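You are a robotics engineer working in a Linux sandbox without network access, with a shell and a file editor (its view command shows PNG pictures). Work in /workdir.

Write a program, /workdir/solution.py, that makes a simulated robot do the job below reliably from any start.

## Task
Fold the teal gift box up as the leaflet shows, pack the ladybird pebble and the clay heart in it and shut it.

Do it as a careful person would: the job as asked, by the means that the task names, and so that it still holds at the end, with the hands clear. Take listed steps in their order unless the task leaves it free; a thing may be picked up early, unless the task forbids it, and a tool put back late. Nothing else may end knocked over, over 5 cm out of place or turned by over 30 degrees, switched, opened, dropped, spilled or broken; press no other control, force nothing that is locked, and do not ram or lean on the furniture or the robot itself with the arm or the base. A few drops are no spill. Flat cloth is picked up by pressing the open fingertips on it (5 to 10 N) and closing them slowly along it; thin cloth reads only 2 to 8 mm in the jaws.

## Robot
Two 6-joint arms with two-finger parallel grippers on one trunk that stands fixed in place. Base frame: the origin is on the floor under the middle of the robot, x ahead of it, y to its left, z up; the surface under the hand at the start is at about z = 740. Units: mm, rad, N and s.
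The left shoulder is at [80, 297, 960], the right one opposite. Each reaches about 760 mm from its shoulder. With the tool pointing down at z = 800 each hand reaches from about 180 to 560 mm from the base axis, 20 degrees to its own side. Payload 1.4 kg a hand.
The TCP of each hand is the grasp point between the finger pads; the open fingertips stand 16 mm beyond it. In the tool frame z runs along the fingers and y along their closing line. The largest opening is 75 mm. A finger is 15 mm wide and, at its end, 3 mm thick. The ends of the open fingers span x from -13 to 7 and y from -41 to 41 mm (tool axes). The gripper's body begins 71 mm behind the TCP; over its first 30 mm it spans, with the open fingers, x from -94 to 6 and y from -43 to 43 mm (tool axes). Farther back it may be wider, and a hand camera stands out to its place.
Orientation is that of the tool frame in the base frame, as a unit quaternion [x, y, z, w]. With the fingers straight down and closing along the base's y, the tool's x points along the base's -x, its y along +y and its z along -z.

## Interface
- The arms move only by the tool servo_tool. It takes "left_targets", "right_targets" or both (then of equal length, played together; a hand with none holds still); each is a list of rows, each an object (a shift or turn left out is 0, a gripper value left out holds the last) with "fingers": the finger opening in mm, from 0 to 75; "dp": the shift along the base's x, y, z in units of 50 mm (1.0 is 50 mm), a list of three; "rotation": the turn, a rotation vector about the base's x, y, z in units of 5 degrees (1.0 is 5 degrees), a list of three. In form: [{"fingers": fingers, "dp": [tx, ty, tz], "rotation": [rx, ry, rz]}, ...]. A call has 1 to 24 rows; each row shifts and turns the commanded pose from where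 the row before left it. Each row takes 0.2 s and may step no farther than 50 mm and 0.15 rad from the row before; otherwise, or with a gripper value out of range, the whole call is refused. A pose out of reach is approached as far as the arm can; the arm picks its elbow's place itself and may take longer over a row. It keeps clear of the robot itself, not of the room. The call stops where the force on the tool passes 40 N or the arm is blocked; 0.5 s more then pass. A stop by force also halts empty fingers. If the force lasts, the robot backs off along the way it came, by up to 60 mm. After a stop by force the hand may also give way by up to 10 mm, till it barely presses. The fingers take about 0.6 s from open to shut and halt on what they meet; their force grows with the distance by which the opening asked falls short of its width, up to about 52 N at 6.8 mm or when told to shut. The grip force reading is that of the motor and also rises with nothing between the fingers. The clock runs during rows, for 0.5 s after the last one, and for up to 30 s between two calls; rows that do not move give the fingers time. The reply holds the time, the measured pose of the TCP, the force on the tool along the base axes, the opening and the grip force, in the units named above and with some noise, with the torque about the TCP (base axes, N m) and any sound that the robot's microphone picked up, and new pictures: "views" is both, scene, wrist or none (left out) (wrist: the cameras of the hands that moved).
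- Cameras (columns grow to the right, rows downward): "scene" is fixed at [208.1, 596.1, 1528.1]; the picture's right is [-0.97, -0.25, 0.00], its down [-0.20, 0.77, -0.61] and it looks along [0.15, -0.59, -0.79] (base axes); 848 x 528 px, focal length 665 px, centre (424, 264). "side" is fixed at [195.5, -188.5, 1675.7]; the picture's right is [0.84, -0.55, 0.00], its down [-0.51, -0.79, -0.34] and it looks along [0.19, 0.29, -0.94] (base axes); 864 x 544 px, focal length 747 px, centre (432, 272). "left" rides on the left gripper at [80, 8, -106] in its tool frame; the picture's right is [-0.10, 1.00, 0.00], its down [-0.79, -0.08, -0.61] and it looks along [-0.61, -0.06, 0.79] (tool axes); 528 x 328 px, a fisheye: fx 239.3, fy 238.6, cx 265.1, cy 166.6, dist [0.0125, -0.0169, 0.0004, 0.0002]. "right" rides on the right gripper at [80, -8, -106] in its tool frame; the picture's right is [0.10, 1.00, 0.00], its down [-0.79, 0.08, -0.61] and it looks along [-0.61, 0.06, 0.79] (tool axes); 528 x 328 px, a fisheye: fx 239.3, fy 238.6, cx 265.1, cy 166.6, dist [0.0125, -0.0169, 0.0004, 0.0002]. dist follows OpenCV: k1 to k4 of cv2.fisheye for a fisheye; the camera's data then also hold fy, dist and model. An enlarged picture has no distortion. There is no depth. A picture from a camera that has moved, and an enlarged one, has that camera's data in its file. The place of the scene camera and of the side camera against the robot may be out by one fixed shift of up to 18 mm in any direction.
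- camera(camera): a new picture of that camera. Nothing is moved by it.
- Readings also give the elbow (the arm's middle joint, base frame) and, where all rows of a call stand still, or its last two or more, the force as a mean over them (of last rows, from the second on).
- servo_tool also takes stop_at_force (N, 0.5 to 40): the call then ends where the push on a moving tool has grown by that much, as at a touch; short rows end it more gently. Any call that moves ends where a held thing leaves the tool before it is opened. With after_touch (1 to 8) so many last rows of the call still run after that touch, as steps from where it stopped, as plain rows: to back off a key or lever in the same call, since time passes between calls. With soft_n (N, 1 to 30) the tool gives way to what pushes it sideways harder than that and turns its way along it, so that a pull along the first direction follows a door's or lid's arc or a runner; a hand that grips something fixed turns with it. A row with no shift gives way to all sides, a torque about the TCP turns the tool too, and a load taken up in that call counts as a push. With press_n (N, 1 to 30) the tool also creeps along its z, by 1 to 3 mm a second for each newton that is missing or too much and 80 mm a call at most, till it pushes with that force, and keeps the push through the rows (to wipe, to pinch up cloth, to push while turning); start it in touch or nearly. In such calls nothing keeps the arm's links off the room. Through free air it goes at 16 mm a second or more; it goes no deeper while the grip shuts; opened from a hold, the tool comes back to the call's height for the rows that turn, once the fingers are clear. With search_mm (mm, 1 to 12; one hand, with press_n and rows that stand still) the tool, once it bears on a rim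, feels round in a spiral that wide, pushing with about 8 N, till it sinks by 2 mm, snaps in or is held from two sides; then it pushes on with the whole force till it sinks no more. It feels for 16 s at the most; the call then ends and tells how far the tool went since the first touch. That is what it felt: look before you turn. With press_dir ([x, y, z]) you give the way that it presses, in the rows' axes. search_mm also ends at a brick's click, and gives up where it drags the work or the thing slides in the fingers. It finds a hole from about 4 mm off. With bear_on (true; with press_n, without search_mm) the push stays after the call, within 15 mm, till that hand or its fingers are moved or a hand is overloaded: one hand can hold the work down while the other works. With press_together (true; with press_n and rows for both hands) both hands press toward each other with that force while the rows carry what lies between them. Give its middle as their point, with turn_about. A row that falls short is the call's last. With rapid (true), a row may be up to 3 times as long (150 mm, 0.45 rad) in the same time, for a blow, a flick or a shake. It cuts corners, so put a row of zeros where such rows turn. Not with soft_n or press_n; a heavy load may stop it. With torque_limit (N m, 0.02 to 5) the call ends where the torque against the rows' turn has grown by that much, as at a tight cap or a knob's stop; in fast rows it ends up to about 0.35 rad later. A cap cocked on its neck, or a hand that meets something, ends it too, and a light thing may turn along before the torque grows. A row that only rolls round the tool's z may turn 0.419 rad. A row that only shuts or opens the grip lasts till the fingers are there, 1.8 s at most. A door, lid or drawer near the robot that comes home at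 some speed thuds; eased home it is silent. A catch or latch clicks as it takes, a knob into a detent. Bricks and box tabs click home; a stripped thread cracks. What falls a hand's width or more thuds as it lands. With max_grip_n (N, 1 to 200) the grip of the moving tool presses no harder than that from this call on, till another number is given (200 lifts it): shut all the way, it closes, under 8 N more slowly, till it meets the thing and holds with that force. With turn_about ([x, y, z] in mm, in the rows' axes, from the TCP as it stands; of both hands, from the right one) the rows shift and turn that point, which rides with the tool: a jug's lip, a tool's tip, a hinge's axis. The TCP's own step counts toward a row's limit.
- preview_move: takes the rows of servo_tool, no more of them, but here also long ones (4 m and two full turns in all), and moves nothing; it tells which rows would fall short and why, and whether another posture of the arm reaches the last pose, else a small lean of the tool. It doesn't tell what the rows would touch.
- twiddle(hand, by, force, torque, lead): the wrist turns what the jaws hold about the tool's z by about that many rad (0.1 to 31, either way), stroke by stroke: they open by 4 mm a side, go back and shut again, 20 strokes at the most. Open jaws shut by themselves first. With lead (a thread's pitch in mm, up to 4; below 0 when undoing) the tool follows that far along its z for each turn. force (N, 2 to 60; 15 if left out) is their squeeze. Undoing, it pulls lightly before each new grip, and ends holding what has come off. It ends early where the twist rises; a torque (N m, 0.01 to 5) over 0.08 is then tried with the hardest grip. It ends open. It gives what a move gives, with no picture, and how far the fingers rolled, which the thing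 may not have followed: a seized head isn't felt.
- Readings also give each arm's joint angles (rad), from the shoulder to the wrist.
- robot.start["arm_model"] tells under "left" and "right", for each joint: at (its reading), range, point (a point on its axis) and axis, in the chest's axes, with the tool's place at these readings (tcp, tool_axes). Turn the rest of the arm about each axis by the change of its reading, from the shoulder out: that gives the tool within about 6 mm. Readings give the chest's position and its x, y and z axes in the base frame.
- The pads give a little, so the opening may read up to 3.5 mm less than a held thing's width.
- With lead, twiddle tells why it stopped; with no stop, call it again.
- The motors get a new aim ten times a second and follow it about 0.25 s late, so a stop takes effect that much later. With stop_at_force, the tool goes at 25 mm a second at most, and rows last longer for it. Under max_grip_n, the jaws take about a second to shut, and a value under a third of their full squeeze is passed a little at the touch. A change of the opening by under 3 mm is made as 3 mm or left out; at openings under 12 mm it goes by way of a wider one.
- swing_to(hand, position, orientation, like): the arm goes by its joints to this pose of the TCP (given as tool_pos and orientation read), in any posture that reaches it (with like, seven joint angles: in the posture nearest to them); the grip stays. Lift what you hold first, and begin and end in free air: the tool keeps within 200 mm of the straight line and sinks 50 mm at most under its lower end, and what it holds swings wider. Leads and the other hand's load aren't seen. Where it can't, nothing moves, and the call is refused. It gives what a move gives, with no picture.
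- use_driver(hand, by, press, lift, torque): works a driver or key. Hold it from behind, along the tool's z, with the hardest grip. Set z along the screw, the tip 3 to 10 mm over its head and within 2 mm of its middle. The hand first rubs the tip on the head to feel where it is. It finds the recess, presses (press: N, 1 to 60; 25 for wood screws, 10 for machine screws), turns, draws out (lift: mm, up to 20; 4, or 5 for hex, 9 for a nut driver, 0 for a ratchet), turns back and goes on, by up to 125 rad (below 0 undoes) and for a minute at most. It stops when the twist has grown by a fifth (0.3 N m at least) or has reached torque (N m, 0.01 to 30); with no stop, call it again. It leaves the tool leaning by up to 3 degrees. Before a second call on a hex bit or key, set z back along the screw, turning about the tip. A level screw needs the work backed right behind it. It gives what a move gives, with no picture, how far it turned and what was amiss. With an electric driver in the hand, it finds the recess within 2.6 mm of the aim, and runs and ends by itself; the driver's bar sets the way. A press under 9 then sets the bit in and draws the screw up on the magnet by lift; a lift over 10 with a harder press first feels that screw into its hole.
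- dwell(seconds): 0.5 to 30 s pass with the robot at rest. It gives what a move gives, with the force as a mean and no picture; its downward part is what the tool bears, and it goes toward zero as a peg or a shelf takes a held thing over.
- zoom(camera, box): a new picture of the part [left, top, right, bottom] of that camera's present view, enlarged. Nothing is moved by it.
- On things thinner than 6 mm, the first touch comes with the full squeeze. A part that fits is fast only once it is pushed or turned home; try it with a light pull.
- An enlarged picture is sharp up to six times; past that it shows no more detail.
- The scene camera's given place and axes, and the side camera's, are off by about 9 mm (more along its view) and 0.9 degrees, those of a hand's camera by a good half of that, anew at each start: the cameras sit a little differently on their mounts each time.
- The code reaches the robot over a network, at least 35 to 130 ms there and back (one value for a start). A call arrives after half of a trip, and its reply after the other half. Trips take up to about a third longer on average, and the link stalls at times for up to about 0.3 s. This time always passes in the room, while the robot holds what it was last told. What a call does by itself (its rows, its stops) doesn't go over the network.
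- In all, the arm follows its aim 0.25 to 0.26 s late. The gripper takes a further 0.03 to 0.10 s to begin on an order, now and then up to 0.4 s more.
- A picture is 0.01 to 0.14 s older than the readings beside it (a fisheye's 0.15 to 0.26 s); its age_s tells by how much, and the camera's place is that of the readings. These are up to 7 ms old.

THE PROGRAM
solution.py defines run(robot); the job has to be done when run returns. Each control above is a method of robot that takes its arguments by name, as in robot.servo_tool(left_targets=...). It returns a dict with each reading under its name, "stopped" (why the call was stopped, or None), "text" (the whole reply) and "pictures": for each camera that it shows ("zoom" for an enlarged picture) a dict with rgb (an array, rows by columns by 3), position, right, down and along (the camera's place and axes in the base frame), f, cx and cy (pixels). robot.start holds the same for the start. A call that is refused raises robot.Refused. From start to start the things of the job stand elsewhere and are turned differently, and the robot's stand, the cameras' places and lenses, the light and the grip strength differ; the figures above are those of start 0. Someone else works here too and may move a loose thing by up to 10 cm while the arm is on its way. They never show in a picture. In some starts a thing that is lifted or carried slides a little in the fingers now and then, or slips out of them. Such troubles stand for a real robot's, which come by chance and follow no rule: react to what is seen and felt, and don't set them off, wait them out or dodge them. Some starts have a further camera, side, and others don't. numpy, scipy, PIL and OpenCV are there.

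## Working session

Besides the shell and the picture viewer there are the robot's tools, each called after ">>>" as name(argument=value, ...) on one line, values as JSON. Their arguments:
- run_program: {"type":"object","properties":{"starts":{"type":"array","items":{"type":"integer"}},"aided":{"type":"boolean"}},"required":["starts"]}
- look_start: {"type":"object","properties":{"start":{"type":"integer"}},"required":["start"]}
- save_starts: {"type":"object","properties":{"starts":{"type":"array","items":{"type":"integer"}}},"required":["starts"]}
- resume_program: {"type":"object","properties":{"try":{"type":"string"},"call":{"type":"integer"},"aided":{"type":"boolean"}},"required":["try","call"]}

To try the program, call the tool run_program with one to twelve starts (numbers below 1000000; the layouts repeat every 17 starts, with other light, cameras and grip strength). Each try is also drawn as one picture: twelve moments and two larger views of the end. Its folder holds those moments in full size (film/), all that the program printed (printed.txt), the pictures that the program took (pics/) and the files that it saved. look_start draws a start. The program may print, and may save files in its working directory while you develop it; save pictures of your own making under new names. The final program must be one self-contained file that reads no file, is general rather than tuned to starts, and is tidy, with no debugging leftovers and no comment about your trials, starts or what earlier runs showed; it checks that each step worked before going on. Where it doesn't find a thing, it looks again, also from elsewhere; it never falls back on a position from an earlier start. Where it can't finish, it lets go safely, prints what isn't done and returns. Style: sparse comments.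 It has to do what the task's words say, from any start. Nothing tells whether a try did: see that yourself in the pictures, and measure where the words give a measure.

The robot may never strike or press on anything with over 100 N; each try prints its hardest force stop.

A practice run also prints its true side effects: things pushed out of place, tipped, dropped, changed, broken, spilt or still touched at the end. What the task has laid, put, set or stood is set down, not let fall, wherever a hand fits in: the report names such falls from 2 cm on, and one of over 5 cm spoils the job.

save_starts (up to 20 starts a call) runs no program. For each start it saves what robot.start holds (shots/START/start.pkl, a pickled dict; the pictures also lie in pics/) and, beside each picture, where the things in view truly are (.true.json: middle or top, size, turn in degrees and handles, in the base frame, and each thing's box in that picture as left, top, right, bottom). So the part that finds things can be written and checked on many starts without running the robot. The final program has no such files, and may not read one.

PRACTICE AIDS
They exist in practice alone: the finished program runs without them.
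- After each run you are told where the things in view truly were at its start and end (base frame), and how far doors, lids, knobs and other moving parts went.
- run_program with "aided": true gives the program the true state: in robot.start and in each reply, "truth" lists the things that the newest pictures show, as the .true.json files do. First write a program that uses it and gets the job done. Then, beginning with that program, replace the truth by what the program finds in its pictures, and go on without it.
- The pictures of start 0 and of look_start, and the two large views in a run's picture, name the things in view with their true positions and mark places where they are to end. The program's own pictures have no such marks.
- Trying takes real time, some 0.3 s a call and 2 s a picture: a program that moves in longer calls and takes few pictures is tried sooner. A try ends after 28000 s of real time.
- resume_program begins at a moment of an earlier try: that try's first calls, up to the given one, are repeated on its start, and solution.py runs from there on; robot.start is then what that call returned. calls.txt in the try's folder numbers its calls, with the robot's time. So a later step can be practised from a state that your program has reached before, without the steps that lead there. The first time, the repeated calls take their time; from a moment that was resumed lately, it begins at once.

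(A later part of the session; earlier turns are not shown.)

```bash
cd /workdir && cat src/e_job.py
```

```text
LOW_SPOTS = [(side * x, y) for side in NAME for x, y in ((180, -10), (180, 30), (115, -15), (100, -78), (40, -85))]
SPOTS = LOW_SPOTS + [(side * x, y) for side in NAME for x, y in ((100, 78), (98, 163), (30, 232))]
EAR_WAYS = {
    "back": (((1, 0, 1), FRONTWARD), ((0.7, -0.75, 1), (-0.8, -1, 0))),
    "front": (((0.7, -0.3, 1), OUTWARD), ((0.7, 0.05, 1), OUTWARD)),
}


class Folder(Eyes):
    """The single moves that slide and fold the card."""

    def stroke(self, change, spots):
        """Finds two spots and ways to hold the hands for sliding the blank by change."""
        places = [on_table(*self.place + s * change) for s in steps(0, 1, 1 / max(2, norm(change[:2]) / 14 + abs(change[2]) / 6))]
        tracks = [np.array([apply(B, [*spot, CARD + 1]) for B in places]) for spot in spots]
        tracks = [t for t in tracks if t[:, 0].min() > max(self.table.near_edge + 25, 250)]
        start = self.place

        @cache
        def way(side, i):
            for wrist, camera in (((-0.1, -0.45 * side, 1), (-0.3, -side, 0)), ((-0.35, -0.3 * side, 1), (-1, -0.7 * side, 0)), ((0.1, -0.7 * side, 1), (0.2, -side, 0))):
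                path, fits = [tool(p, wrist, camera) for p in tracks[i]], True
                for s in (0, 1, 0.5):
                    q = self.arms[side].posture(shifted(path[int(s * (len(path) - 1))], 0, 0, 25)) if fits else None
                    self.place = start + s * change
                    fits = q is not None and self.room(side, [q], alone=True).min() > 12
                self.place = start
                if fits:
                    return [inv(self.box) @ T for T in path]

        strain = lambda side, i: np.max(norm(tracks[i][:, :2] - (420, -170 * side), axis=1)) ** 2
        pairs = [(l, r) for l, r in product(range(len(tracks)), repeat=2) if (tracks[l] - tracks[r])[:, 1].min() > 130 and norm(tracks[l][0] - tracks[r][0]) > 190]
        for l, r in sorted(pairs, key=lambda p: strain(-1, p[0]) + strain(1, p[1])):
            if way(-1, l) and way(1, r):
                return {-1: way(-1, l), 1: way(1, r)}

    def slide(self, goal, spots):
        """Presses both hands' tips on the flat card and slides it toward goal."""
        turn = wrap(goal[2] - self.place[2])
        for parts in range(int(abs(turn) / 70) + 1, 9):
            change = turned(goal, self.place[2] + turn / parts) - self.place
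            paths = self.stroke(change, spots)
            if paths:
                break
        else:
            raise Trouble("the blank lies out of reach")
        press = np.array([0, 0, -7.0])
        for side, p in paths.items():
            self.swing(side, shifted(p[0], 0, 0, 30), 0)
        self.move({side: [shifted(p[0], 0, 0, 8), p[0], (p[0], press)] for side, p in paths.items()}, step=15)
        for side, p in paths.items():
            ways = [unit((B - A)[:3, 3]) for A, B in zip(p, p[1:])]
            p = [(shifted(T, *4 * way), press + 3.2 * way) for T, way in zip(p[1:], ways)]
            paths[side] = p + [p[-1], p[-1][0], shifted(p[-1][0], 0, 0, 12), shifted(p[-1][0], 0, 0, 30)]
        self.move(paths)
        self.place = self.place + change

    def rest(self, *sides):
        for side in sides or NAME:
            self.visit(side, ((240, -20, 150), (0.45, -0.1, 1), FRONTWARD), 0)

    def hold(self, side, x, y, load=(0, 0, -20), wrist=(0.75, -0.1, 1), camera=OUTWARD):
        T = shifted(tool((x, y, CARD), wrist, camera, side), 0, 0, 2)
        if not self.arms[side].load.any():
            self.swing(side, shifted(backed(T, 15), 0, 0, 20), 0)
            self.go(side, shifted(T, 0, 0, 8), T, (T, (0, 0, load[2])), (T, load), step=15)

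    def let_go(self, side):
        T = self.aim(side)
        self.go(side, T, shifted(backed(T, 15), 0, 0, 20))

    def prise(self, side, name, edge, by, lean=0, gap=4.0, skew=0):
        """One finger presses the card down behind the crease, the other grips the flap's cut edge, and the hand rolls."""
        panel = PANELS[name]
        camera = side * OUTWARD if panel.out[1] else FRONTWARD
        edge = np.array([*edge, CARD])
        upright = tool(edge + 5.5 * sin(lean) * UP, cos(lean) * UP + sin(lean) * camera, camera)

        def rolled(a, span, at_heel, at_edge, push=0, gap=0):
            heel = edge - (span - gap - 3) * panel.out
            T = turn_about(heel, panel.axis, a - 2.4) @ turn_about(edge, UP, skew) @ shifted(upright, *(gap - span / 2) * panel.out)
            return T, np.r_[-(at_heel + at_edge) * UP - push * panel.out, np.cross(heel - T[:3, 3], (at_edge - at_heel) * UP)]

        T, load = rolled(0, 75, 20, 6, gap=gap)
        self.swing(side, shifted(T, 0, 0, 25), 75)
        self.go(side, shifted(T, 0, 0, 6), T, (T, load), step=10)
        span = 74 - gap
        self.go(side, *[(*rolled(0, span, 23, 4, 3), 0)] * 5, max_grip_n=14)
        with suppress(Trouble):
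            for a in steps(6, by, 6):
                self.go(side, *[(*rolled(b, span - b / 10, 28, -3, 4), 0) for b in (a - 4, a - 2, a)], max_grip_n=16)
                self.show("prise", side)
                if self.arms[side].opening < 50:
                    break
            self.wait(1.5)
        self.snap("prise", side)
        T, load = self.aim(side), rolled(a, span, 25, -3, 3)[1]
        self.go(side, (T, load / 2, 75), (T, load / 4), T, shifted(backed(T, 15), 0, 0, 20), max_grip_n=200)

    def front_path(self):
        """A pad hooks the front wall's edge and then follows its outer face round the hinge."""
        way = lambda a: np.array([0, -cos(a), sin(a)])
        T, start, slant, path = tool((0, 0, 0), (0.7, -0.22, 1), OUTWARD), self.angles["front"], 77.6, []
        for a in steps(start, 132, 6):
            finger, opening = max(a, slant), round(np.interp(a, (60, 110), (15, 7))) * 5
            tip = (55, -49, CARD / 2) + 61 * way(a) - 10 * way(finger) + np.interp(a - slant, (0, 90), (0, 1.5)) * way(finger - 90)
            tip[2] = max(tip[2], 4)
            path.append((shifted(T, *tip - T[:3, 1] * opening / 2), np.interp(a, (start, start + 20, 100), (0, 6, 3.5)) * way(finger + 85), opening))
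        return shifted(path[0][0], 0, -8, 0), path

    def back_path(self):
        """One finger slides under a wing from the side and takes the lid and the back wall round with it."""
        first, last = tool((0, 0, 0), (1, -0.4, 0.6), FRONTWARD), tool((0, 0, 0), (1.1, 0.1, 1), OUTWARD)
        start, path = self.angles["back"], []
        for a in steps(start - 3, 140, 5):
            T, wing = blend(first, last, min(a / 110, 1)), folded({"back": a})["wing", 1]
            push, opening = wing[:3, 2], round(np.interp(a, (40, 80), (15, 8))) * 5
            tip = apply(wing, (124, 166, 0)) + 27 * T[:3, 2] - push * (27 * max(0, push @ T[:3, 2]) + 6 * abs(push @ T[:3, 0]))
            tip[2] = max(tip[2], 6)
            path.append((shifted(T, *tip - T[:3, 1] * opening / 2), push * np.interp(a - start, (0, 15, 90), (0, 2.5, 1.3)), opening))
        return shifted(path[0][0], 40, 0, 0), path

    def ear_path(self, side, wall):
        """A fingertip takes the ear round low down, where the push has little leverage on the wall."""
        name, sign = (wall + " ear", side), PANELS[wall].out[1]
        first, last = (tool((0, 0, 0), *way, side) for way in EAR_WAYS[wall])
        path = []
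        for a in steps(self.angles[name] - 15, 162, 10):
            lean = min(self.angles[wall], 78) + np.interp(a, (-15, 15, 90, 150), (0, 10, 2, -6))
            T = blend(first, last, np.interp(a, (15, 125), (0, 1)))
            ear = folded({wall: lean, name: a})[name]
            push = ear[:3, 2]
            tip = apply(ear, (side * 114, sign * 63, 0)) - push * (np.abs(push @ T[:3, :2]) @ (5.5, 2.7))
            path.append((shifted(T, *tip), push * np.interp(a - self.angles[name], (0, 20, 70), (0, 3, 1.8))))
        return path

    def fold_ear(self, side, wall):
        path = self.ear_path(side, wall)
        self.swing(side, shifted(backed(path[0][0], 30), *20 * PANELS[wall].out), 0)
        self.go(side, shifted(path[0][0], *10 * PANELS[wall].out), *path, step=12)
        self.wait(4)
        self.snap("ear", side)
        back = [T for T, _ in path[:-11:-1]]
        self.go(side, *back, backed(back[-1], 30))

    def roll_path(self, side):
        """One finger stands the side flap up and takes its edge round over the ears, while the other backs the outer wall."""
        names = [(part, side) for part in ("outer", "top", "inner")]
        start = np.array([self.angles[name] for name in names])
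        keys = []  # the leading tip's place, the fingers' slant and forward lean, the opening, the push
        for outer in [start[0], *steps(start[0] + 8, 84, 8)]:
            angles = np.r_[outer, start[1:] + 9 * (outer > start[0])]
            edge, slant = apply(folded(dict(zip(names, angles)))[names[2]], (side * 210.7, 6, 0)), max(angles.sum(), 55)
            x, z = side * edge[0] - 12 * cos(slant) + 2.5, max(edge[2] - 12 * sin(slant) - 2, 5)
            keys.append((x, 6 + outer / 5, z, 55, 34 + outer / 12, np.interp(outer, (40, 84), (0, 56)), *1.6 * (outer > start[0]) * np.array([-sin(slant), cos(slant)])))
        keys += [(46, 26, 88, 62, 42, 64, -1.5, -1), (38, 32, 68, 64, 44, 64, 0, -2), (38, 32, 60, 66, 45, 54, 0, -2), (41, 32, 46, 70, 45, 50, 0, -2),
                 (50, 32, 28, 80, 46, 38, 0, -1), (60, 32, 18, 90, 46, 28, 0, 0)]
        path = []
        for x, y, z, slant, lean, opening, *push in keys:
            middle = x + opening / 2 * sin(slant), y, z - opening / 2 * cos(slant)
            T = tool(middle, (cos(slant), -sin(lean) / cos(lean), sin(slant)), FRONTWARD, side)
            path.append((T, (side * push[0], 0, push[1]), opening))
        return path

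    def brace(self, side, *walls):
        """The fingers' slanted backs bear on the ears' edges and draw them in, which stands the long walls up."""
        path = []
        for s in steps(0, 1, 0.15):
            frames = folded({**self.angles, **{wall: self.angles[wall] * (1 - s) + 91 * s for wall in walls}})
            spots = np.array([apply(frames[wall + " ear", side], (side * 116, 97 * PANELS[wall].out[1], 1.5)) for wall in walls])
            T = shifted(tool((-18, -2.5, 4), (sin(48), 0.1, cos(48)), UP, side), *spots.mean(0))
            path.append((T, (0, 0, -10 * len(walls)), np.clip(np.ptp(spots[:, 1]) - 5, 0, 75)))
        T, load, opening = path[0]
        self.swing(side, shifted(T, 0, 0, 25), opening)
        self.go(side, shifted(T, 0, 0, 6), T, *path, path[-1], step=10)

    def steady(self, side, force=6, y=-14, lean=43):
        """Takes hold of a finished side wall."""
        T = tool((79.6, y, 43), (0, -sin(lean), cos(lean)), FRONTWARD, side)
        self.swing(side, shifted(T, 0, -12, 42), 30)
        self.go(side, T, T, step=15)
        self.grip(side, 0, 25)
        self.go(side, (T, (0, 0, -force)))

    def drag(self, side, place):
        """Moves the tray by the wall in this hand."""
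        T = inv(self.box) @ on_table(*place) @ self.aim(side)
        self.go(side, T, T, step=12)
        self.place = np.array(place, float)

    def release(self, side):
        T = self.aim(side)
        self.go(side, T, T)
        self.grip(side, 30)
        self.go(side, shifted(T, 0, -5, 15), shifted(T, 0, -15, 48), step=15)

    def roll(self, side):
        path = self.roll_path(side)
        before = shifted(path[0][0], 14 * side, 0, 0)
        self.swing(side, backed(before, 30), 0)
        self.go(side, before, *path, step=10)
        self.show("roll", side); self.snap("roll", side, -side)
        self.latch(side)

    def swing_wall(self, before, path):
        self.swing(1, shifted(before, 0, 0, 30), path[0][2])
        self.go(1, before, *path)
        self.wait(8)
        self.snap("wall")
        back = [T for T, *_ in path[:-13:-1]]
        self.go(1, *back, backed(back[-1], 40))

    def latch(self, side):
        """The palm presses the rolled wall's ridge while the jaws rock its foot across the slot, till the tab clicks."""
        def astride(tilt, force=0, opening=None):
            T = tool((76 + 85 * tilt, 32, 13 if force else 18), (-tilt, -sin(46), cos(46)), FRONTWARD, side)
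            return T, np.r_[-force * UP, np.cross(85 * T[:3, 2], force * UP)], opening

        clicks = self.clicks
        self.go(side, *[astride(0.05, 0, 20)] * 3, *[astride(0.08, 0, 12)] * 4)
        snug = (self.arms[side].opening - 7) / 65
        tilts = snug + steps(0.015, -0.06, 0.004)
        self.go(side, astride(tilts[0], 5))
        for force in (25, 27, 30, 32):
            self.go(side, *[astride(tilt, force) for tilt in tilts])
            self.show("latch", side); self.snap("latch", -side)
            tilts = tilts[::-1]
            if self.clicks > clicks:
                break
        self.go(side, *[astride(0.02, 26)] * 10)
        self.snap("latch", -side)
        self.go(side, astride(0.02), *[astride(0.02, 0, 26)] * 3, shifted(astride(0.02)[0], 0, 0, 62))

    def bend_tuck(self, side, end):
        """Pinches the tuck flap and tips it forward; then the upper finger alone takes it on round."""
        def hand(tuck, lid, force=0):
            follow = np.interp(tuck, (0, 84, 150), (0, 84, 60))
            opening = 3 + 34 * sin(tuck - follow)
            T = folded({**self.angles, "lid": lid, "tuck": tuck})["tuck"] @ turn_about(np.array([0, 237, 0]), OUTWARD, follow - tuck)
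            pinch = np.interp(tuck, (65, 84), (1, 0))
            push = np.r_[(1 - pinch) * np.array([0, -cos(max(tuck + lid, 108)), -sin(max(tuck + lid, 108))]) + pinch * np.array([0, 0.45, 0]), 33 * pinch, 0, 0]
            return T @ tool((32, 237, opening / 2), (sin(40), cos(40), 0), OUTWARD, side), force * push, opening if tuck > 84 else None

        T = hand(self.angles["tuck"], self.angles["lid"])[0]
        self.swing(side, backed(T, 48), 36)
        self.go(side, T, T, step=20)
        self.grip(side, 0, 30)
        self.go(side, *[hand(a, -3, np.interp(a, (84, end), (6, 4))) for a in steps(self.angles["tuck"], end, 6)])
        self.wait(4)
        self.show("tuck", side); self.snap("tuck", side, -side)
        path = [hand(a, -3)[0] for a in steps(end, 110, 8)]
        self.go(side, *path, shifted(path[-1], 0, 0, 15), shifted(backed(path[-1], 55), 0, 0, 10), step=12)

    def fold_wing(self, side):
        """One finger takes the wing round, then the jaws squeeze it against the lid."""
        lid = folded(self.angles)["lid"]

        def hand(a, opening):
            return lid @ tool((74 + 33 * cos(a), 146, 34 * sin(a) - 3 * cos(a) - opening / 2), (sin(72), cos(72), 0), OUTWARD, side)

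        push = lambda a: np.interp(a, (0, 25, 110, 140), (0, 2.8, 2.8, 0)) * np.array([-side * sin(a), -cos(a), 0])
        path = [(hand(a, opening), push(a), opening) for a in steps(self.angles["wing", side], 170, 10) for opening in [np.interp(a, (100, 170), (55, 8))]]
        self.swing(side, shifted(backed(path[0][0], 25), 0, 20, 0), 55)
        self.go(side, shifted(path[0][0], 0, 10, 0), *path, step=12)
        self.wait(4)
        self.show("wing", side); self.snap("wing", side, -side)
        back = [(T, (0, 0, 0), opening) for T, _, opening in path[:-10:-1]]
        self.go(side, *back, backed(back[-1][0], 45))

    def lean_on(self, side):
        """Sets the parted fingertips on a side wall's outer corner, clear of the lid's way."""
        T = tool((80.5, -10, 59.5), (sin(48), -0.1, cos(48)), FRONTWARD, side)
        self.swing(side, backed(T, 35), 12)
        self.go(side, shifted(T, 3 * side, 0, 8), shifted(T, 2 * side, 0, 0), (T, (0, 0, -6)), (T, (-3 * side, 0, -18)), step=10)

    def shut(self, side):
        """One fingertip curls the tuck flap in while the other brings the lid down."""
        def hand(heel, lean, opening):
            return tool(heel - opening / 2 * np.array([0, cos(lean), sin(lean)]), (0.5, -sin(lean), cos(lean)), OUTWARD, side)

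        lid, tuck, path = self.angles["lid"], self.angles["tuck"], []
        for lid, curl in [*product([lid], steps(tuck, 118, 6)), *product(steps(lid, 69, 4)[1:], [118])]:
            frames, lean = folded({**self.angles, "lid": lid, "tuck": curl}), np.interp(lid, (25, 69), (10, 30)) + (118 - curl) / 8
            front = apply(frames["tuck"], (0, 240, -0.5))
            opening = apply(inv(frames["lid"]), front)[2] / cos(lid - lean) + max(0, 112 - curl) / 3
            heel = front + opening * np.array([0, cos(lean), sin(lean)])
            push = frames["lid"][:3, :3] @ (0, -np.interp(curl, (tuck, 118), (1, 4.2)), np.interp(lid, (20, 50), (0, 2)) * (curl > 112))
            path.append((hand(heel, lean, opening), push, opening))
        self.swing(side, shifted(path[0][0], 0, 0, 30), path[0][2])
        self.go(side, shifted(path[0][0], 0, 0, 6), *path, step=12)
        self.show("shut", side); self.snap("shut", side, -side)
        path = []
        for lid in steps(69, 93, 1):
            lean, wide = np.interp(lid, (69, 73), (30, -2)), np.interp(lid, (69, 71, 74), (opening, opening + 5, 75))
            path.append((hand(apply(turn_about(np.array([0, 49, 62.5]), OUTWARD, lid - 69), heel), lean, wide), (0, 0, -4), wide))
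        self.go(side, *path, (path[-1][0], (0, 0, -12)))
        self.wait(8)
        self.show("shut", side); self.snap("shut", side, -side)
        self.go(side, path[-1][0], shifted(path[-1][0], 0, -10, 70))
```

```bash
cd /workdir && cat src/f_job.py; cat dev/x2.py; cat dev/dbg.py
```

```text
WALLS = ("front", "back")


class Job(Folder):
    """The steps in their order, each one checked and tried again where need be."""

    def ensure(self, done, action, *arguments, tries=4):
        why = "it didn't work out"
        for self.attempt in range(tries):
            try:
                if done():
                    return
                action(*arguments)
            except Trouble as trouble:
                why = trouble
                print("trouble:", trouble)
                self.recover()
        if not done():
            raise Trouble(why)

    def clear_hands(self):
        for side, arm in self.arms.items():
            if self.aim(side)[2, 3] < 140:
                with suppress(Trouble):
                    self.go(side, *[(self.aim(side), (0, 0, 0), min(75, arm.opening + 12))] * 4, max_grip_n=200)
                    self.go(side, backed(self.aim(side), 40), shifted(backed(self.aim(side), 50), 0, 0, 20))
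            with suppress(Trouble):
                self.rest(side)
        if self.bearing:
            self.resync(self.bearing)

    def recover(self):
        self.clear_hands()
        with suppress(Trouble):
            self.look({name: angle for name, angle in self.angles.items() if angle > 3})

    def plan_places(self):
        """Where the back wall is raised, with the lid still flat, and where the rest is folded."""
        def squeeze(angles, place, room):
            return 6 * max(0, room - self.table.margin(corners(angles, place)).min(), self.table.near_edge + 65 - place[0])

        places = [STATION + (x, y, 0) for x, y in product(range(-120, 61, 10), range(-80, 81, 10))]
        self.station = min(places, key=lambda p: norm((p - STATION) * (5, 1, 0)) + squeeze({"back": 90}, p, 60))
        yaws = steps(self.place[2], STATION[2], 15)
        self.outset = min(places, key=lambda p: norm(p - self.station) + max(squeeze({}, turned(p, yaw), 20) for yaw in yaws))

    def leeway(self, P):
        """How far these points lie from where the card and the hands will pass."""
        places = [*np.linspace(self.place, self.outset, 5), self.station] + [turned(self.outset, yaw) for yaw in steps(self.place[2], STATION[2], 10)]
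        card = np.concatenate([dots({}, place) for place in places])[:, :2]
        x, y, _ = np.abs(apply(inv(on_table(*self.station)), np.c_[P, 0 * P[:, 0]]) + (0, 65, 0)).T
        return np.minimum(KDTree(card).query(P)[0] - 12, np.maximum(x - 310, y - 85))

    def parking(self, item, free):
        P = Table.GRID[::2, ::2, :2].reshape(-1, 2)
        side = -1 if item.place[1] > 0 else 1
        P = P[(P[:, 0] > max(self.table.near_edge + 50, 290)) & (norm(P - self.arms[side].point[0, :2], axis=1) < 540)]
        merit = np.minimum(np.minimum(free(P), self.table.margin(P) + 25), 62) - 0.02 * norm(P - (470, -300 * side), axis=1)
        return P[merit.argmax()]

    def grasps(self, item, leans):
        near = -1 if item.place[1] > 0 else 1
        for side, (x, y, turn), lean in product((near, -near), item.grips, leans):
            hand = tool((-2 * sin(lean), 0, 6), (sin(lean), 0, cos(lean)), OUTWARD)
            poses = [on_table(*item.place) @ frame((x, y, 0), rot(np.radians(turn + flip) * UP)) @ hand for flip in (0, 180)]
            for T in sorted(poses, key=lambda T: T[:2, 0] @ (1, side)):
                if self.roomy(side, [T, shifted(T, 0, 0, 50)], 66):
                    yield side, lean, T

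    def carry(self, item, side, start, end, height):
        """Picks the item up and sets it down again; poses are in the robot's frame."""
        arm, start, end = self.arms[side], inv(self.box) @ start, inv(self.box) @ end
        self.rest(-side)
        self.swing(side, shifted(start, 0, 0, 45), 66)
        self.go(side, start, start, step=12)
        self.grip(side, 0, 14)
        if not 33 < arm.opening < 52:
            raise Trouble(f"the {item.name} wasn't caught")
        self.go(side, shifted(start, 0, 0, 40), step=12, carrying=True)
        item.place = np.r_[(self.box @ end)[:2, 3], 0]
        self.swing(side, backed(end, height), carrying=True)
        self.go(side, backed(end, 6), end, (end, (0, 0, -2)), step=10, carrying=True)
        self.show("carry", side); self.snap("carry", side)
        self.go(side, *[(end, (0, 0, 0), arm.opening + 11)] * 4, backed(end, height), step=12, max_grip_n=200)

    def park(self, item, free):
        self.find(item)
        x, y = self.parking(item, free)
        for (side, lean, T), turn in product(list(self.grasps(item, (0, 20, 32, 43))), (150, 120, 90, 60)):
            camera = np.array([cos(turn), -side * sin(turn), 0])
            end = tool((x, y, T[2, 3]), cos(lean) * UP + sin(lean) * camera, camera)
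            if self.roomy(side, [end, backed(end, 40)], 66):
                self.carry(item, side, T, end, 40)
                return self.find(item)
        raise Trouble(f"the {item.name} is out of reach")

    def pack(self, item, slot):
        self.find(item)
        for side, lean, T in self.grasps(item, (32, 22)):
            return self.carry(item, side, T, self.box @ tool((26 * slot, 2, 9 + (32 - lean) / 3), (0, -sin(32), cos(32)), FRONTWARD), 85)
        self.park(item, lambda P: norm(P - self.place[:2], axis=1) - 160)

    def packed(self, item):
        """Looks into the tray for an item that ought to lie there."""
        if item.place is None or (np.abs(apply(inv(self.box), item.place)[:2]) > (76, 49)).any():
            return False
        side = min(NAME, key=lambda side: abs(self.aim(side)[0, 3]))
        self.swing(side, tool((-20, -25, 130), (0.35, -0.2, 1), OUTWARD, side), 0)
        self.look()
        floor = apply(self.box, list(product(range(-72, 73, 2), range(-46, 47, 2), [14])))
        view = self.view(side, floor)
        self.snap("inside", side); self.note(item.name, 4 * sample(np.uint8(item.colour(view.rgb)), view.project(floor), 0).sum())
        return sample(np.uint8(item.colour(view.rgb)), view.project(floor), 0).sum() > 100

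    def bring(self, goal, spots, tolerance):
        def push():
            miss = np.r_[goal[:2] - self.place[:2], wrap(goal[2] - self.place[2])]
            level = turned(goal, self.place[2])
            cramped = abs(miss[2]) > 25 and norm(level - self.place) > 35 and self.table.margin(apply(self.box, PIVOT))[0] < 235
            self.slide(level if cramped else goal + np.clip(0.2 * miss, -8, 8) * (1, 1, 0.4), spots)
            self.rest()
            self.look(spread=(40, 40, 18))

        self.ensure(lambda: norm(self.place[:2] - goal[:2]) < tolerance and abs(wrap(self.place[2] - goal[2])) < tolerance / 3, push, tries=10)

    def raise_back(self):
        self.hold(-1, 165, 10)
        if self.angles["back"] < 6:
            self.prise(1, "back", (95, 107), 33, gap=3.5, skew=-5)
            self.rest(1)
            self.look({"back": 12})
        if self.angles["back"] > 5:
            self.swing_wall(*self.back_path())
            self.rest(1)
            self.look({"back": 77, "lid": 0, ("wing", 1): 0}, {"back": 40}, {})

    def raise_front(self):
        if self.angles["front"] < 7:
            self.prise(1, "front", (50, -110), 28 + 3 * self.attempt)
            self.rest(1)
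            self.look({"front": 12})
        if self.angles["front"] > 6:
            self.hold(-1, 50, 18, (0, -3, -20), (0.4, -0.03, 1))
            self.swing_wall(*self.front_path())
            self.let_go(-1)
            self.rest()
            self.look({"front": 75}, {})

    def lift(self, side):
        return apply(folded(self.angles)["inner", side], (side * 210.7, 0, 0))[2]

    def lift_flap(self, side):
        self.prise(side, ("inner", side), (side * 210.7, -25), 42, 12, (5, 7, 3.5, 8)[self.attempt])
        self.rest(side)
        self.look({("top", side): 5, ("inner", side): 8})

    def turn_ear(self, side, wall):
        self.hold(-side, 45, 0, wrist=(0.65, -0.1, 1))
        self.fold_ear(side, wall)
        self.rest(side)
        self.look({wall: min(self.angles[wall], 64), (wall + " ear", side): 88}, {(wall + " ear", side): 45}, {})

    def lock_side(self, side):
        self.ensure(lambda: self.lift(side) > 7, self.lift_flap, side)
        if self.locked(-side):
            self.steady(-side)
            self.bear(-side, 6)
        else:
            self.brace(-side, *WALLS)
            self.bear(-side, 18)
        self.look({"front": 88, "back": 88}, {})
        self.roll(side)
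        self.rest(side)
        if self.locked(-side):
            self.release(-side)
        else:
            self.let_go(-side)
        self.rest()
        self.resync(-side)
        ears = {(wall + " ear", side): 90 for wall in WALLS}
        self.look({"front": 89, "back": 89, **ears, **flap(side, 90, 91, 89)}, {"front": 65, "back": 65, **ears, **flap(side, 52, 37, 73)}, {"front": 62, "back": 62})

    def locked(self, side):
        outer, top, inner = (self.angles[name] for name in flap(side, 0, 0, 0))
        return outer > 82 and top + inner > 165

    def place_tray(self, place):
        self.steady(1, 0, 15, 35)
        self.drag(1, place)
        self.release(1)
        self.rest()
        self.look(spread=(20, 20, 9))

    def hold_tray(self, side):
        if not self.arms[side].load.any():
            self.steady(side, 15)
            self.look()

    def turn_tuck(self):
        self.hold_tray(-1)
        self.bend_tuck(1, 120 + 10 * self.attempt)
        self.rest(1)
        self.look({"lid": 0, "tuck": 70}, {"tuck": 100}, {"tuck": 30}, {})

    def turn_wing(self, side):
        self.hold_tray(-side)
        self.fold_wing(side)
        self.rest(side)
        self.look({"lid": 0, ("wing", side): 98}, {("wing", side): 50}, {})

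    def shut_lid(self):
        self.lean_on(-1)
        self.look()
        self.shut(1)
        self.let_go(-1)
        self.rest()
        self.look({"lid": 91, "tuck": 89}, {"lid": 50}, {})

    def prepare(self):
        self.ensure(lambda: self.table, self.survey, tries=3)
        self.plan_places()
        self.mark("survey")
        for item in self.items.values():
            with suppress(Trouble):
                self.ensure(lambda: item.place is not None and self.leeway(item.place[None, :2])[0] > 40, self.park, item, self.leeway, tries=2)
        self.rest()
        self.look()
        self.mark("parked")
        self.bring(self.outset, SPOTS, 24)

    def raise_walls(self):
        self.ensure(lambda: self.angles["back"] > 62, self.raise_back)
        self.let_go(-1)
        self.rest()
        self.look({"back": 77})
        self.mark("back")
        self.bring(self.station, LOW_SPOTS, 12)
        self.mark("station")
        for side in NAME:
            self.ensure(lambda: self.lift(side) > 8, self.lift_flap, side)
        self.mark("flaps")
        self.ensure(lambda: self.angles["front"] > 62, self.raise_front)

    def turn_ears(self):
        for side in (1, -1):
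            for wall in WALLS[::-1]:
                self.ensure(lambda: self.angles[wall + " ear", side] > 72, self.turn_ear, side, wall)
            self.let_go(-side)
            self.rest()
            self.look({wall: self.angles[wall] for wall in WALLS})

    def lock_sides(self):
        for side in (1, -1):
            self.ensure(lambda: self.locked(side), self.lock_side, side)
            self.mark("lock" + NAME[side])

    def pack_items(self):
        place = self.station + (40, 0, 0)
        self.ensure(lambda: norm((self.place - place) * (1, 0.5, 2)) < 16, self.place_tray, place)
        for slot, item in self.items.items():
            self.ensure(lambda: self.packed(item), self.pack, item, slot, tries=6)
        self.rest()
        self.look()

    def fold_lid(self):
        self.ensure(lambda: self.angles["tuck"] > 52, self.turn_tuck)
        for side in (1, -1):
            self.ensure(lambda: self.angles["wing", side] > 88, self.turn_wing, side)
            self.release(-side)
            self.rest()
            self.look()

    def close(self):
        self.ensure(lambda: self.angles["lid"] > 86, self.shut_lid)

    STEPS = {
        prepare: "laying the blank ready", raise_walls: "raising the front and back walls", turn_ears: "folding the ears in",
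        lock_sides: "locking the side walls", pack_items: "packing the pebble and the heart", fold_lid: "folding the lid's flaps", close: "shutting the lid",
    }
def main(j):
    j.hold(-1,165,10)
    j.prise(1, "back", (95, 107), 33, gap=3.5,skew=-5); j.rest(1); j.look({'back':12}); j.mark('pr'); j.trace=2
    j.swing_wall(*j.back_path())


import pickle, builtins, traceback, zlib, base64, time, sys
np.set_printoptions(precision=1, suppress=True, linewidth=200)
_out=open('out.txt','w')
def print(*a): builtins.print(*a,file=_out,flush=True)
TN={'front wall':'front','back wall':'back','lid':'lid','tuck flap':'tuck'}
for _s,_n in NAME.items():
    for _a,_b in (('front ear','front ear'),('back ear','back ear'),('lid wing','wing'),('outer wall','outer'),('wall top','top'),('inner wall','inner')): TN[f'{_n} {_a}']=(_b,_s)
def short(k): return k if isinstance(k,str) else ''.join(w[0] for w in k[0].split())+'?RL'[k[1]]
def fmt(A): return ' '.join(f'{short(k)}={v:.0f}' for k,v in A.items() if abs(v)>1.5)
class Spy:
    def __init__(s,robot):
        s.r=robot; s.start=robot.start; s.Refused=robot.Refused; s.n=globals().get('N0',0); s.truth={}; s.log=[]; s.moved=0; s.t=0; s.note(robot.start)
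    def note(s,r):
        for t in r.get('truth',[]): s.truth[t['name'].replace('teal gift box ','')]=dict(t,n=s.n)
    def fresh(s): return {k:t for k,t in s.truth.items() if t['n']>=s.moved}
    def true_angles(s): return {TN[k]:s.fresh()[k]['now'] for k in TN if k in s.fresh()}
    def __getattr__(s,name):
        def f(**kw):
            r=getattr(s.r,name)(**kw); s.n+=1
            if 'left_tool_pos' in r: s.moved=s.n; s.t=r['time']; s.last=r
            s.note(r)
            s.log.append(dict(n=s.n,name=name,r={k:v for k,v in r.items() if k!='pictures'}))
            for l in r['text'].split('\n'):
                if not l.startswith(('left_','right_','time','chest','left joints','right joints','taken')) and 'times; it has' not in l and l.strip(): print('  >>',s.n,l[:200])
            return r
        return f
class Debug:
    trace=0
    def go(s,side,*path,**kw):
        if not s.trace or len(path)<8: return super().go(side,*path,**kw)
        for k in range(0,len(path),s.trace):
            super().go(side,*path[k:k+s.trace],**dict(kw,views='wrist')); T,G=s.pose(side),s.aim(side); b=s.robot.truth['teal gift box']
            s.save(s.robot.last['pictures'][NAME[side]],'tr')
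            print('  ',s.robot.n,k+s.trace,T[:3,3].round(),'e',(T-G)[:3,3].round(),np.degrees(rotvec(T[:3,:3]@G[:3,:3].T)).round(),'F',(s.box[:3,:3].T@s.robot.last[NAME[side]+'_wrist_force']).round(),'o',s.arms[side].opening,'g',s.robot.last[NAME[side]+'_gripper_force'],b['centre'],b['yaw'],fmt(s.robot.true_angles()))
    def show(s,tag,*sides):
        for h in sides:
            T,G=s.pose(h),s.aim(h)
            print('   #',s.robot.n,tag,'?RL'[h],'p',T[:3,3],'err',(T-G)[:3,3],'F',s.box[:3,:3].T@s.robot.last[NAME[h]+'_wrist_force'],'o',s.arms[h].opening,'g',s.robot.last[NAME[h]+'_gripper_force'])
    def save(s,p,tag): cv2.imwrite(f'p{s.robot.n:03d}_{tag}.jpg',p['rgb'][...,::-1])
    def snap(s,tag,*cams,at=(0,20,60),w=520,quiet=False):
        for cam in cams or ('scene',):
            if cam in NAME: s.save(s.robot.camera(camera=NAME[cam])['pictures'][NAME[cam]],tag); continue
            if not hasattr(s,'_c'+cam): setattr(s,'_c'+cam,s.robot.camera(camera=cam)['pictures'][cam])
            c=getattr(s,'_c'+cam); d=apply(s.box,at)-c['position']; z=d@c['along']
            u=d@c['right']/z*c['f']+c['cx']; v=d@c['down']/z*c['f']+c['cy']; k=w/2*c['f']/z
            s.save(s.robot.zoom(camera=cam,box=[int(max(0,u-k)),int(max(0,v-k*.63)),int(min(u+k,c['rgb'].shape[1])),int(min(v+k*.63,c['rgb'].shape[0]))])['pictures']['zoom'],tag)
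        b=s.robot.truth.get('teal gift box')
        if b and not quiet: print(s.robot.n,' ',tag,b['centre'],b['yaw'],b['tilt'],fmt({k:v for k,v in s.robot.true_angles().items() if abs(v-s.angles[k])>1.5}))
    def note(s,*a): print(s.robot.n,*a)
    def mark(s,tag):
        st=dict(job={k:getattr(s,k,None) for k in ('place','angles','station','outset','G','bearing')},table=vars(s.table),items={h:i.place for h,i in s.items.items()},
                arms={h:{k:getattr(a,k) for k in ('errors','command','aim_q','load','lead','mount')} for h,a in s.arms.items()},
                start=dict(arm_model=s.robot.start['arm_model'],pictures={n:dict(s.robot.start['pictures'][n],rgb=0*s.robot.start['pictures'][n]['rgb']) for n in NAME.values()}))
        open(f'mark_{tag}.txt','w').write(f'\nSTATE={base64.b64encode(zlib.compress(pickle.dumps(st)))!r}\nN0={s.robot.n}\n'); print('MARK',tag,s.robot.n,f't={s.robot.t:.0f} cpu={time.process_time():.0f}')
    def restore(s,st):
        vars(s).update(st['job']); s.table=Table.__new__(Table); vars(s.table).update(st['table'])
        for h in NAME: vars(s.arms[h]).update(st['arms'][h]); s.items[h].place=st['items'][h]
RAW=[]; LOOKS=[]
class View(View):
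    def __init__(s,picture,pose,balls):
        RAW.append((dict(picture,rgb=cv2.imencode('.jpg',picture['rgb'][...,::-1],[1,96,7,0x111111])[1]),pose,balls)); super().__init__(picture,pose,balls)
class Oracle(Debug,Job):
    cheat=False
    def mine(s,x,y,yaw):
        T=s.G@on_table(x,y,yaw); return np.array([*T[:2,3],wrap(np.degrees(np.arctan2(T[1,0],T[0,0]))+90)-90])
    def true_place(s):
        t=s.robot.fresh(); b=s.robot.truth['teal gift box']
        F=folded({**s.angles,**s.robot.true_angles()}); P=[[0,0]]; Q=[b['centre'][:2]]
        for k,n in TN.items():
            if k in t and (isinstance(n,str) or n[0] in('outer','top','inner')): P.append(apply(F[n],PANELS[n].hinge)[:2]); Q.append(t[k]['pivot'][:2])
        P,Q=np.array(P)@[1,1j],np.array(Q)@[1,1j]; z=np.sum((Q-Q.mean())*np.conj(P-P.mean()))+3000*np.exp(1j*np.radians(b['yaw'])); z/=abs(z); c=Q.mean()-z*P.mean()
        return np.array([c.real,c.imag,np.degrees(np.angle(z))] if np.abs(c+z*P-Q).max()<2 else [*b['centre'][:2],b['yaw']])
    def calibrate(s,shots):
        pickle.dump((RAW[-len(shots):],[(a.name,q) for a,q,_ in shots]),open(f'cal{s.robot.n}.pkl','wb'))
        r=super().calibrate(shots); s.snap('cal'); s.G=s.box@inv(on_table(*s.true_place())); return r
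    def look(s,*guesses,**kw):
        RAW.clear(); d=dict(n=s.robot.n,place=s.place,angles=dict(s.angles),guesses=guesses,kw=kw,who=sys._getframe(1).f_code.co_name); fail=None
        try: super().look(*guesses,**kw)
        except Trouble as e: fail=e
        s.snap(d['who'],quiet=True); P=s.mine(*s.true_place()); A=s.robot.true_angles(); tilt=s.robot.truth['teal gift box']['tilt']
        LOOKS.append(dict(d,raw=RAW[:],arms={h:dict(vars(a)) for h,a in s.arms.items()},last={k:v for k,v in s.robot.last.items() if k not in('truth','pictures')},true=(P,A,tilt),got=(s.place,dict(s.angles))))
        print(s.robot.n,d['who'],P,*[f'tilt {tilt}']*(tilt>1),fmt({k:v for k,v in A.items() if abs(v-d['angles'][k])>1.5}),'| err',s.place-P,fmt({k:s.angles[k]-v for k,v in A.items()}),f'sh {s.fit.share:.2f}','FAIL'*bool(fail))
        if s.cheat and (fail or norm(s.place-P)>2.5 or max([abs(s.angles[k]-v) for k,v in A.items()],default=0)>4): s.place=P; s.angles={**s.angles,**A}; print('   CHEAT')
        elif fail: raise fail
    def track(s,*a):
        s.fit=super().track(*a); return s.fit
    def find(s,item):
        super().find(item); t=s.robot.truth.get(item.name)
        if t: P=s.mine(*t['centre'][:2],t['yaw']); print(s.robot.n,item.name,P,t['centre'][2],t['tilt'],'err',item.place[:2]-P[:2],round(wrap(item.place[2]-P[2])))
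def run(robot):
    spy=Spy(robot)
    try:
        st=pickle.loads(zlib.decompress(base64.b64decode(STATE))) if 'STATE' in globals() else None
        if st: spy.start=dict(spy.start,**st['start'])
        j=Oracle(spy)
        if st: j.restore(st)
        main(j)
    except Trouble as e: print('TROUBLE',e)
    except Exception: print(traceback.format_exc())
    finally: pickle.dump(spy.log,open('log.pkl','wb')); pickle.dump(LOOKS,open('looks.pkl','wb'))
def chain(j,first='prepare',last='close'):
    names=[f.__name__ for f in j.STEPS]
    for n in names[names.index(first):names.index(last)+1]: getattr(j,n)(); j.mark(n)
def closeup(j,side,P,half,tag):
    arm,lens=j.arms[side],j.lenses[side]; m=np.clip(lens.project(apply(inv(arm.camera(arm.links)),P)),half,lens.size-half)
    j.save(j.robot.zoom(camera=arm.name,box=[int(p) for p in (*m-half,*m+half)])['pictures']['zoom'],tag)
```

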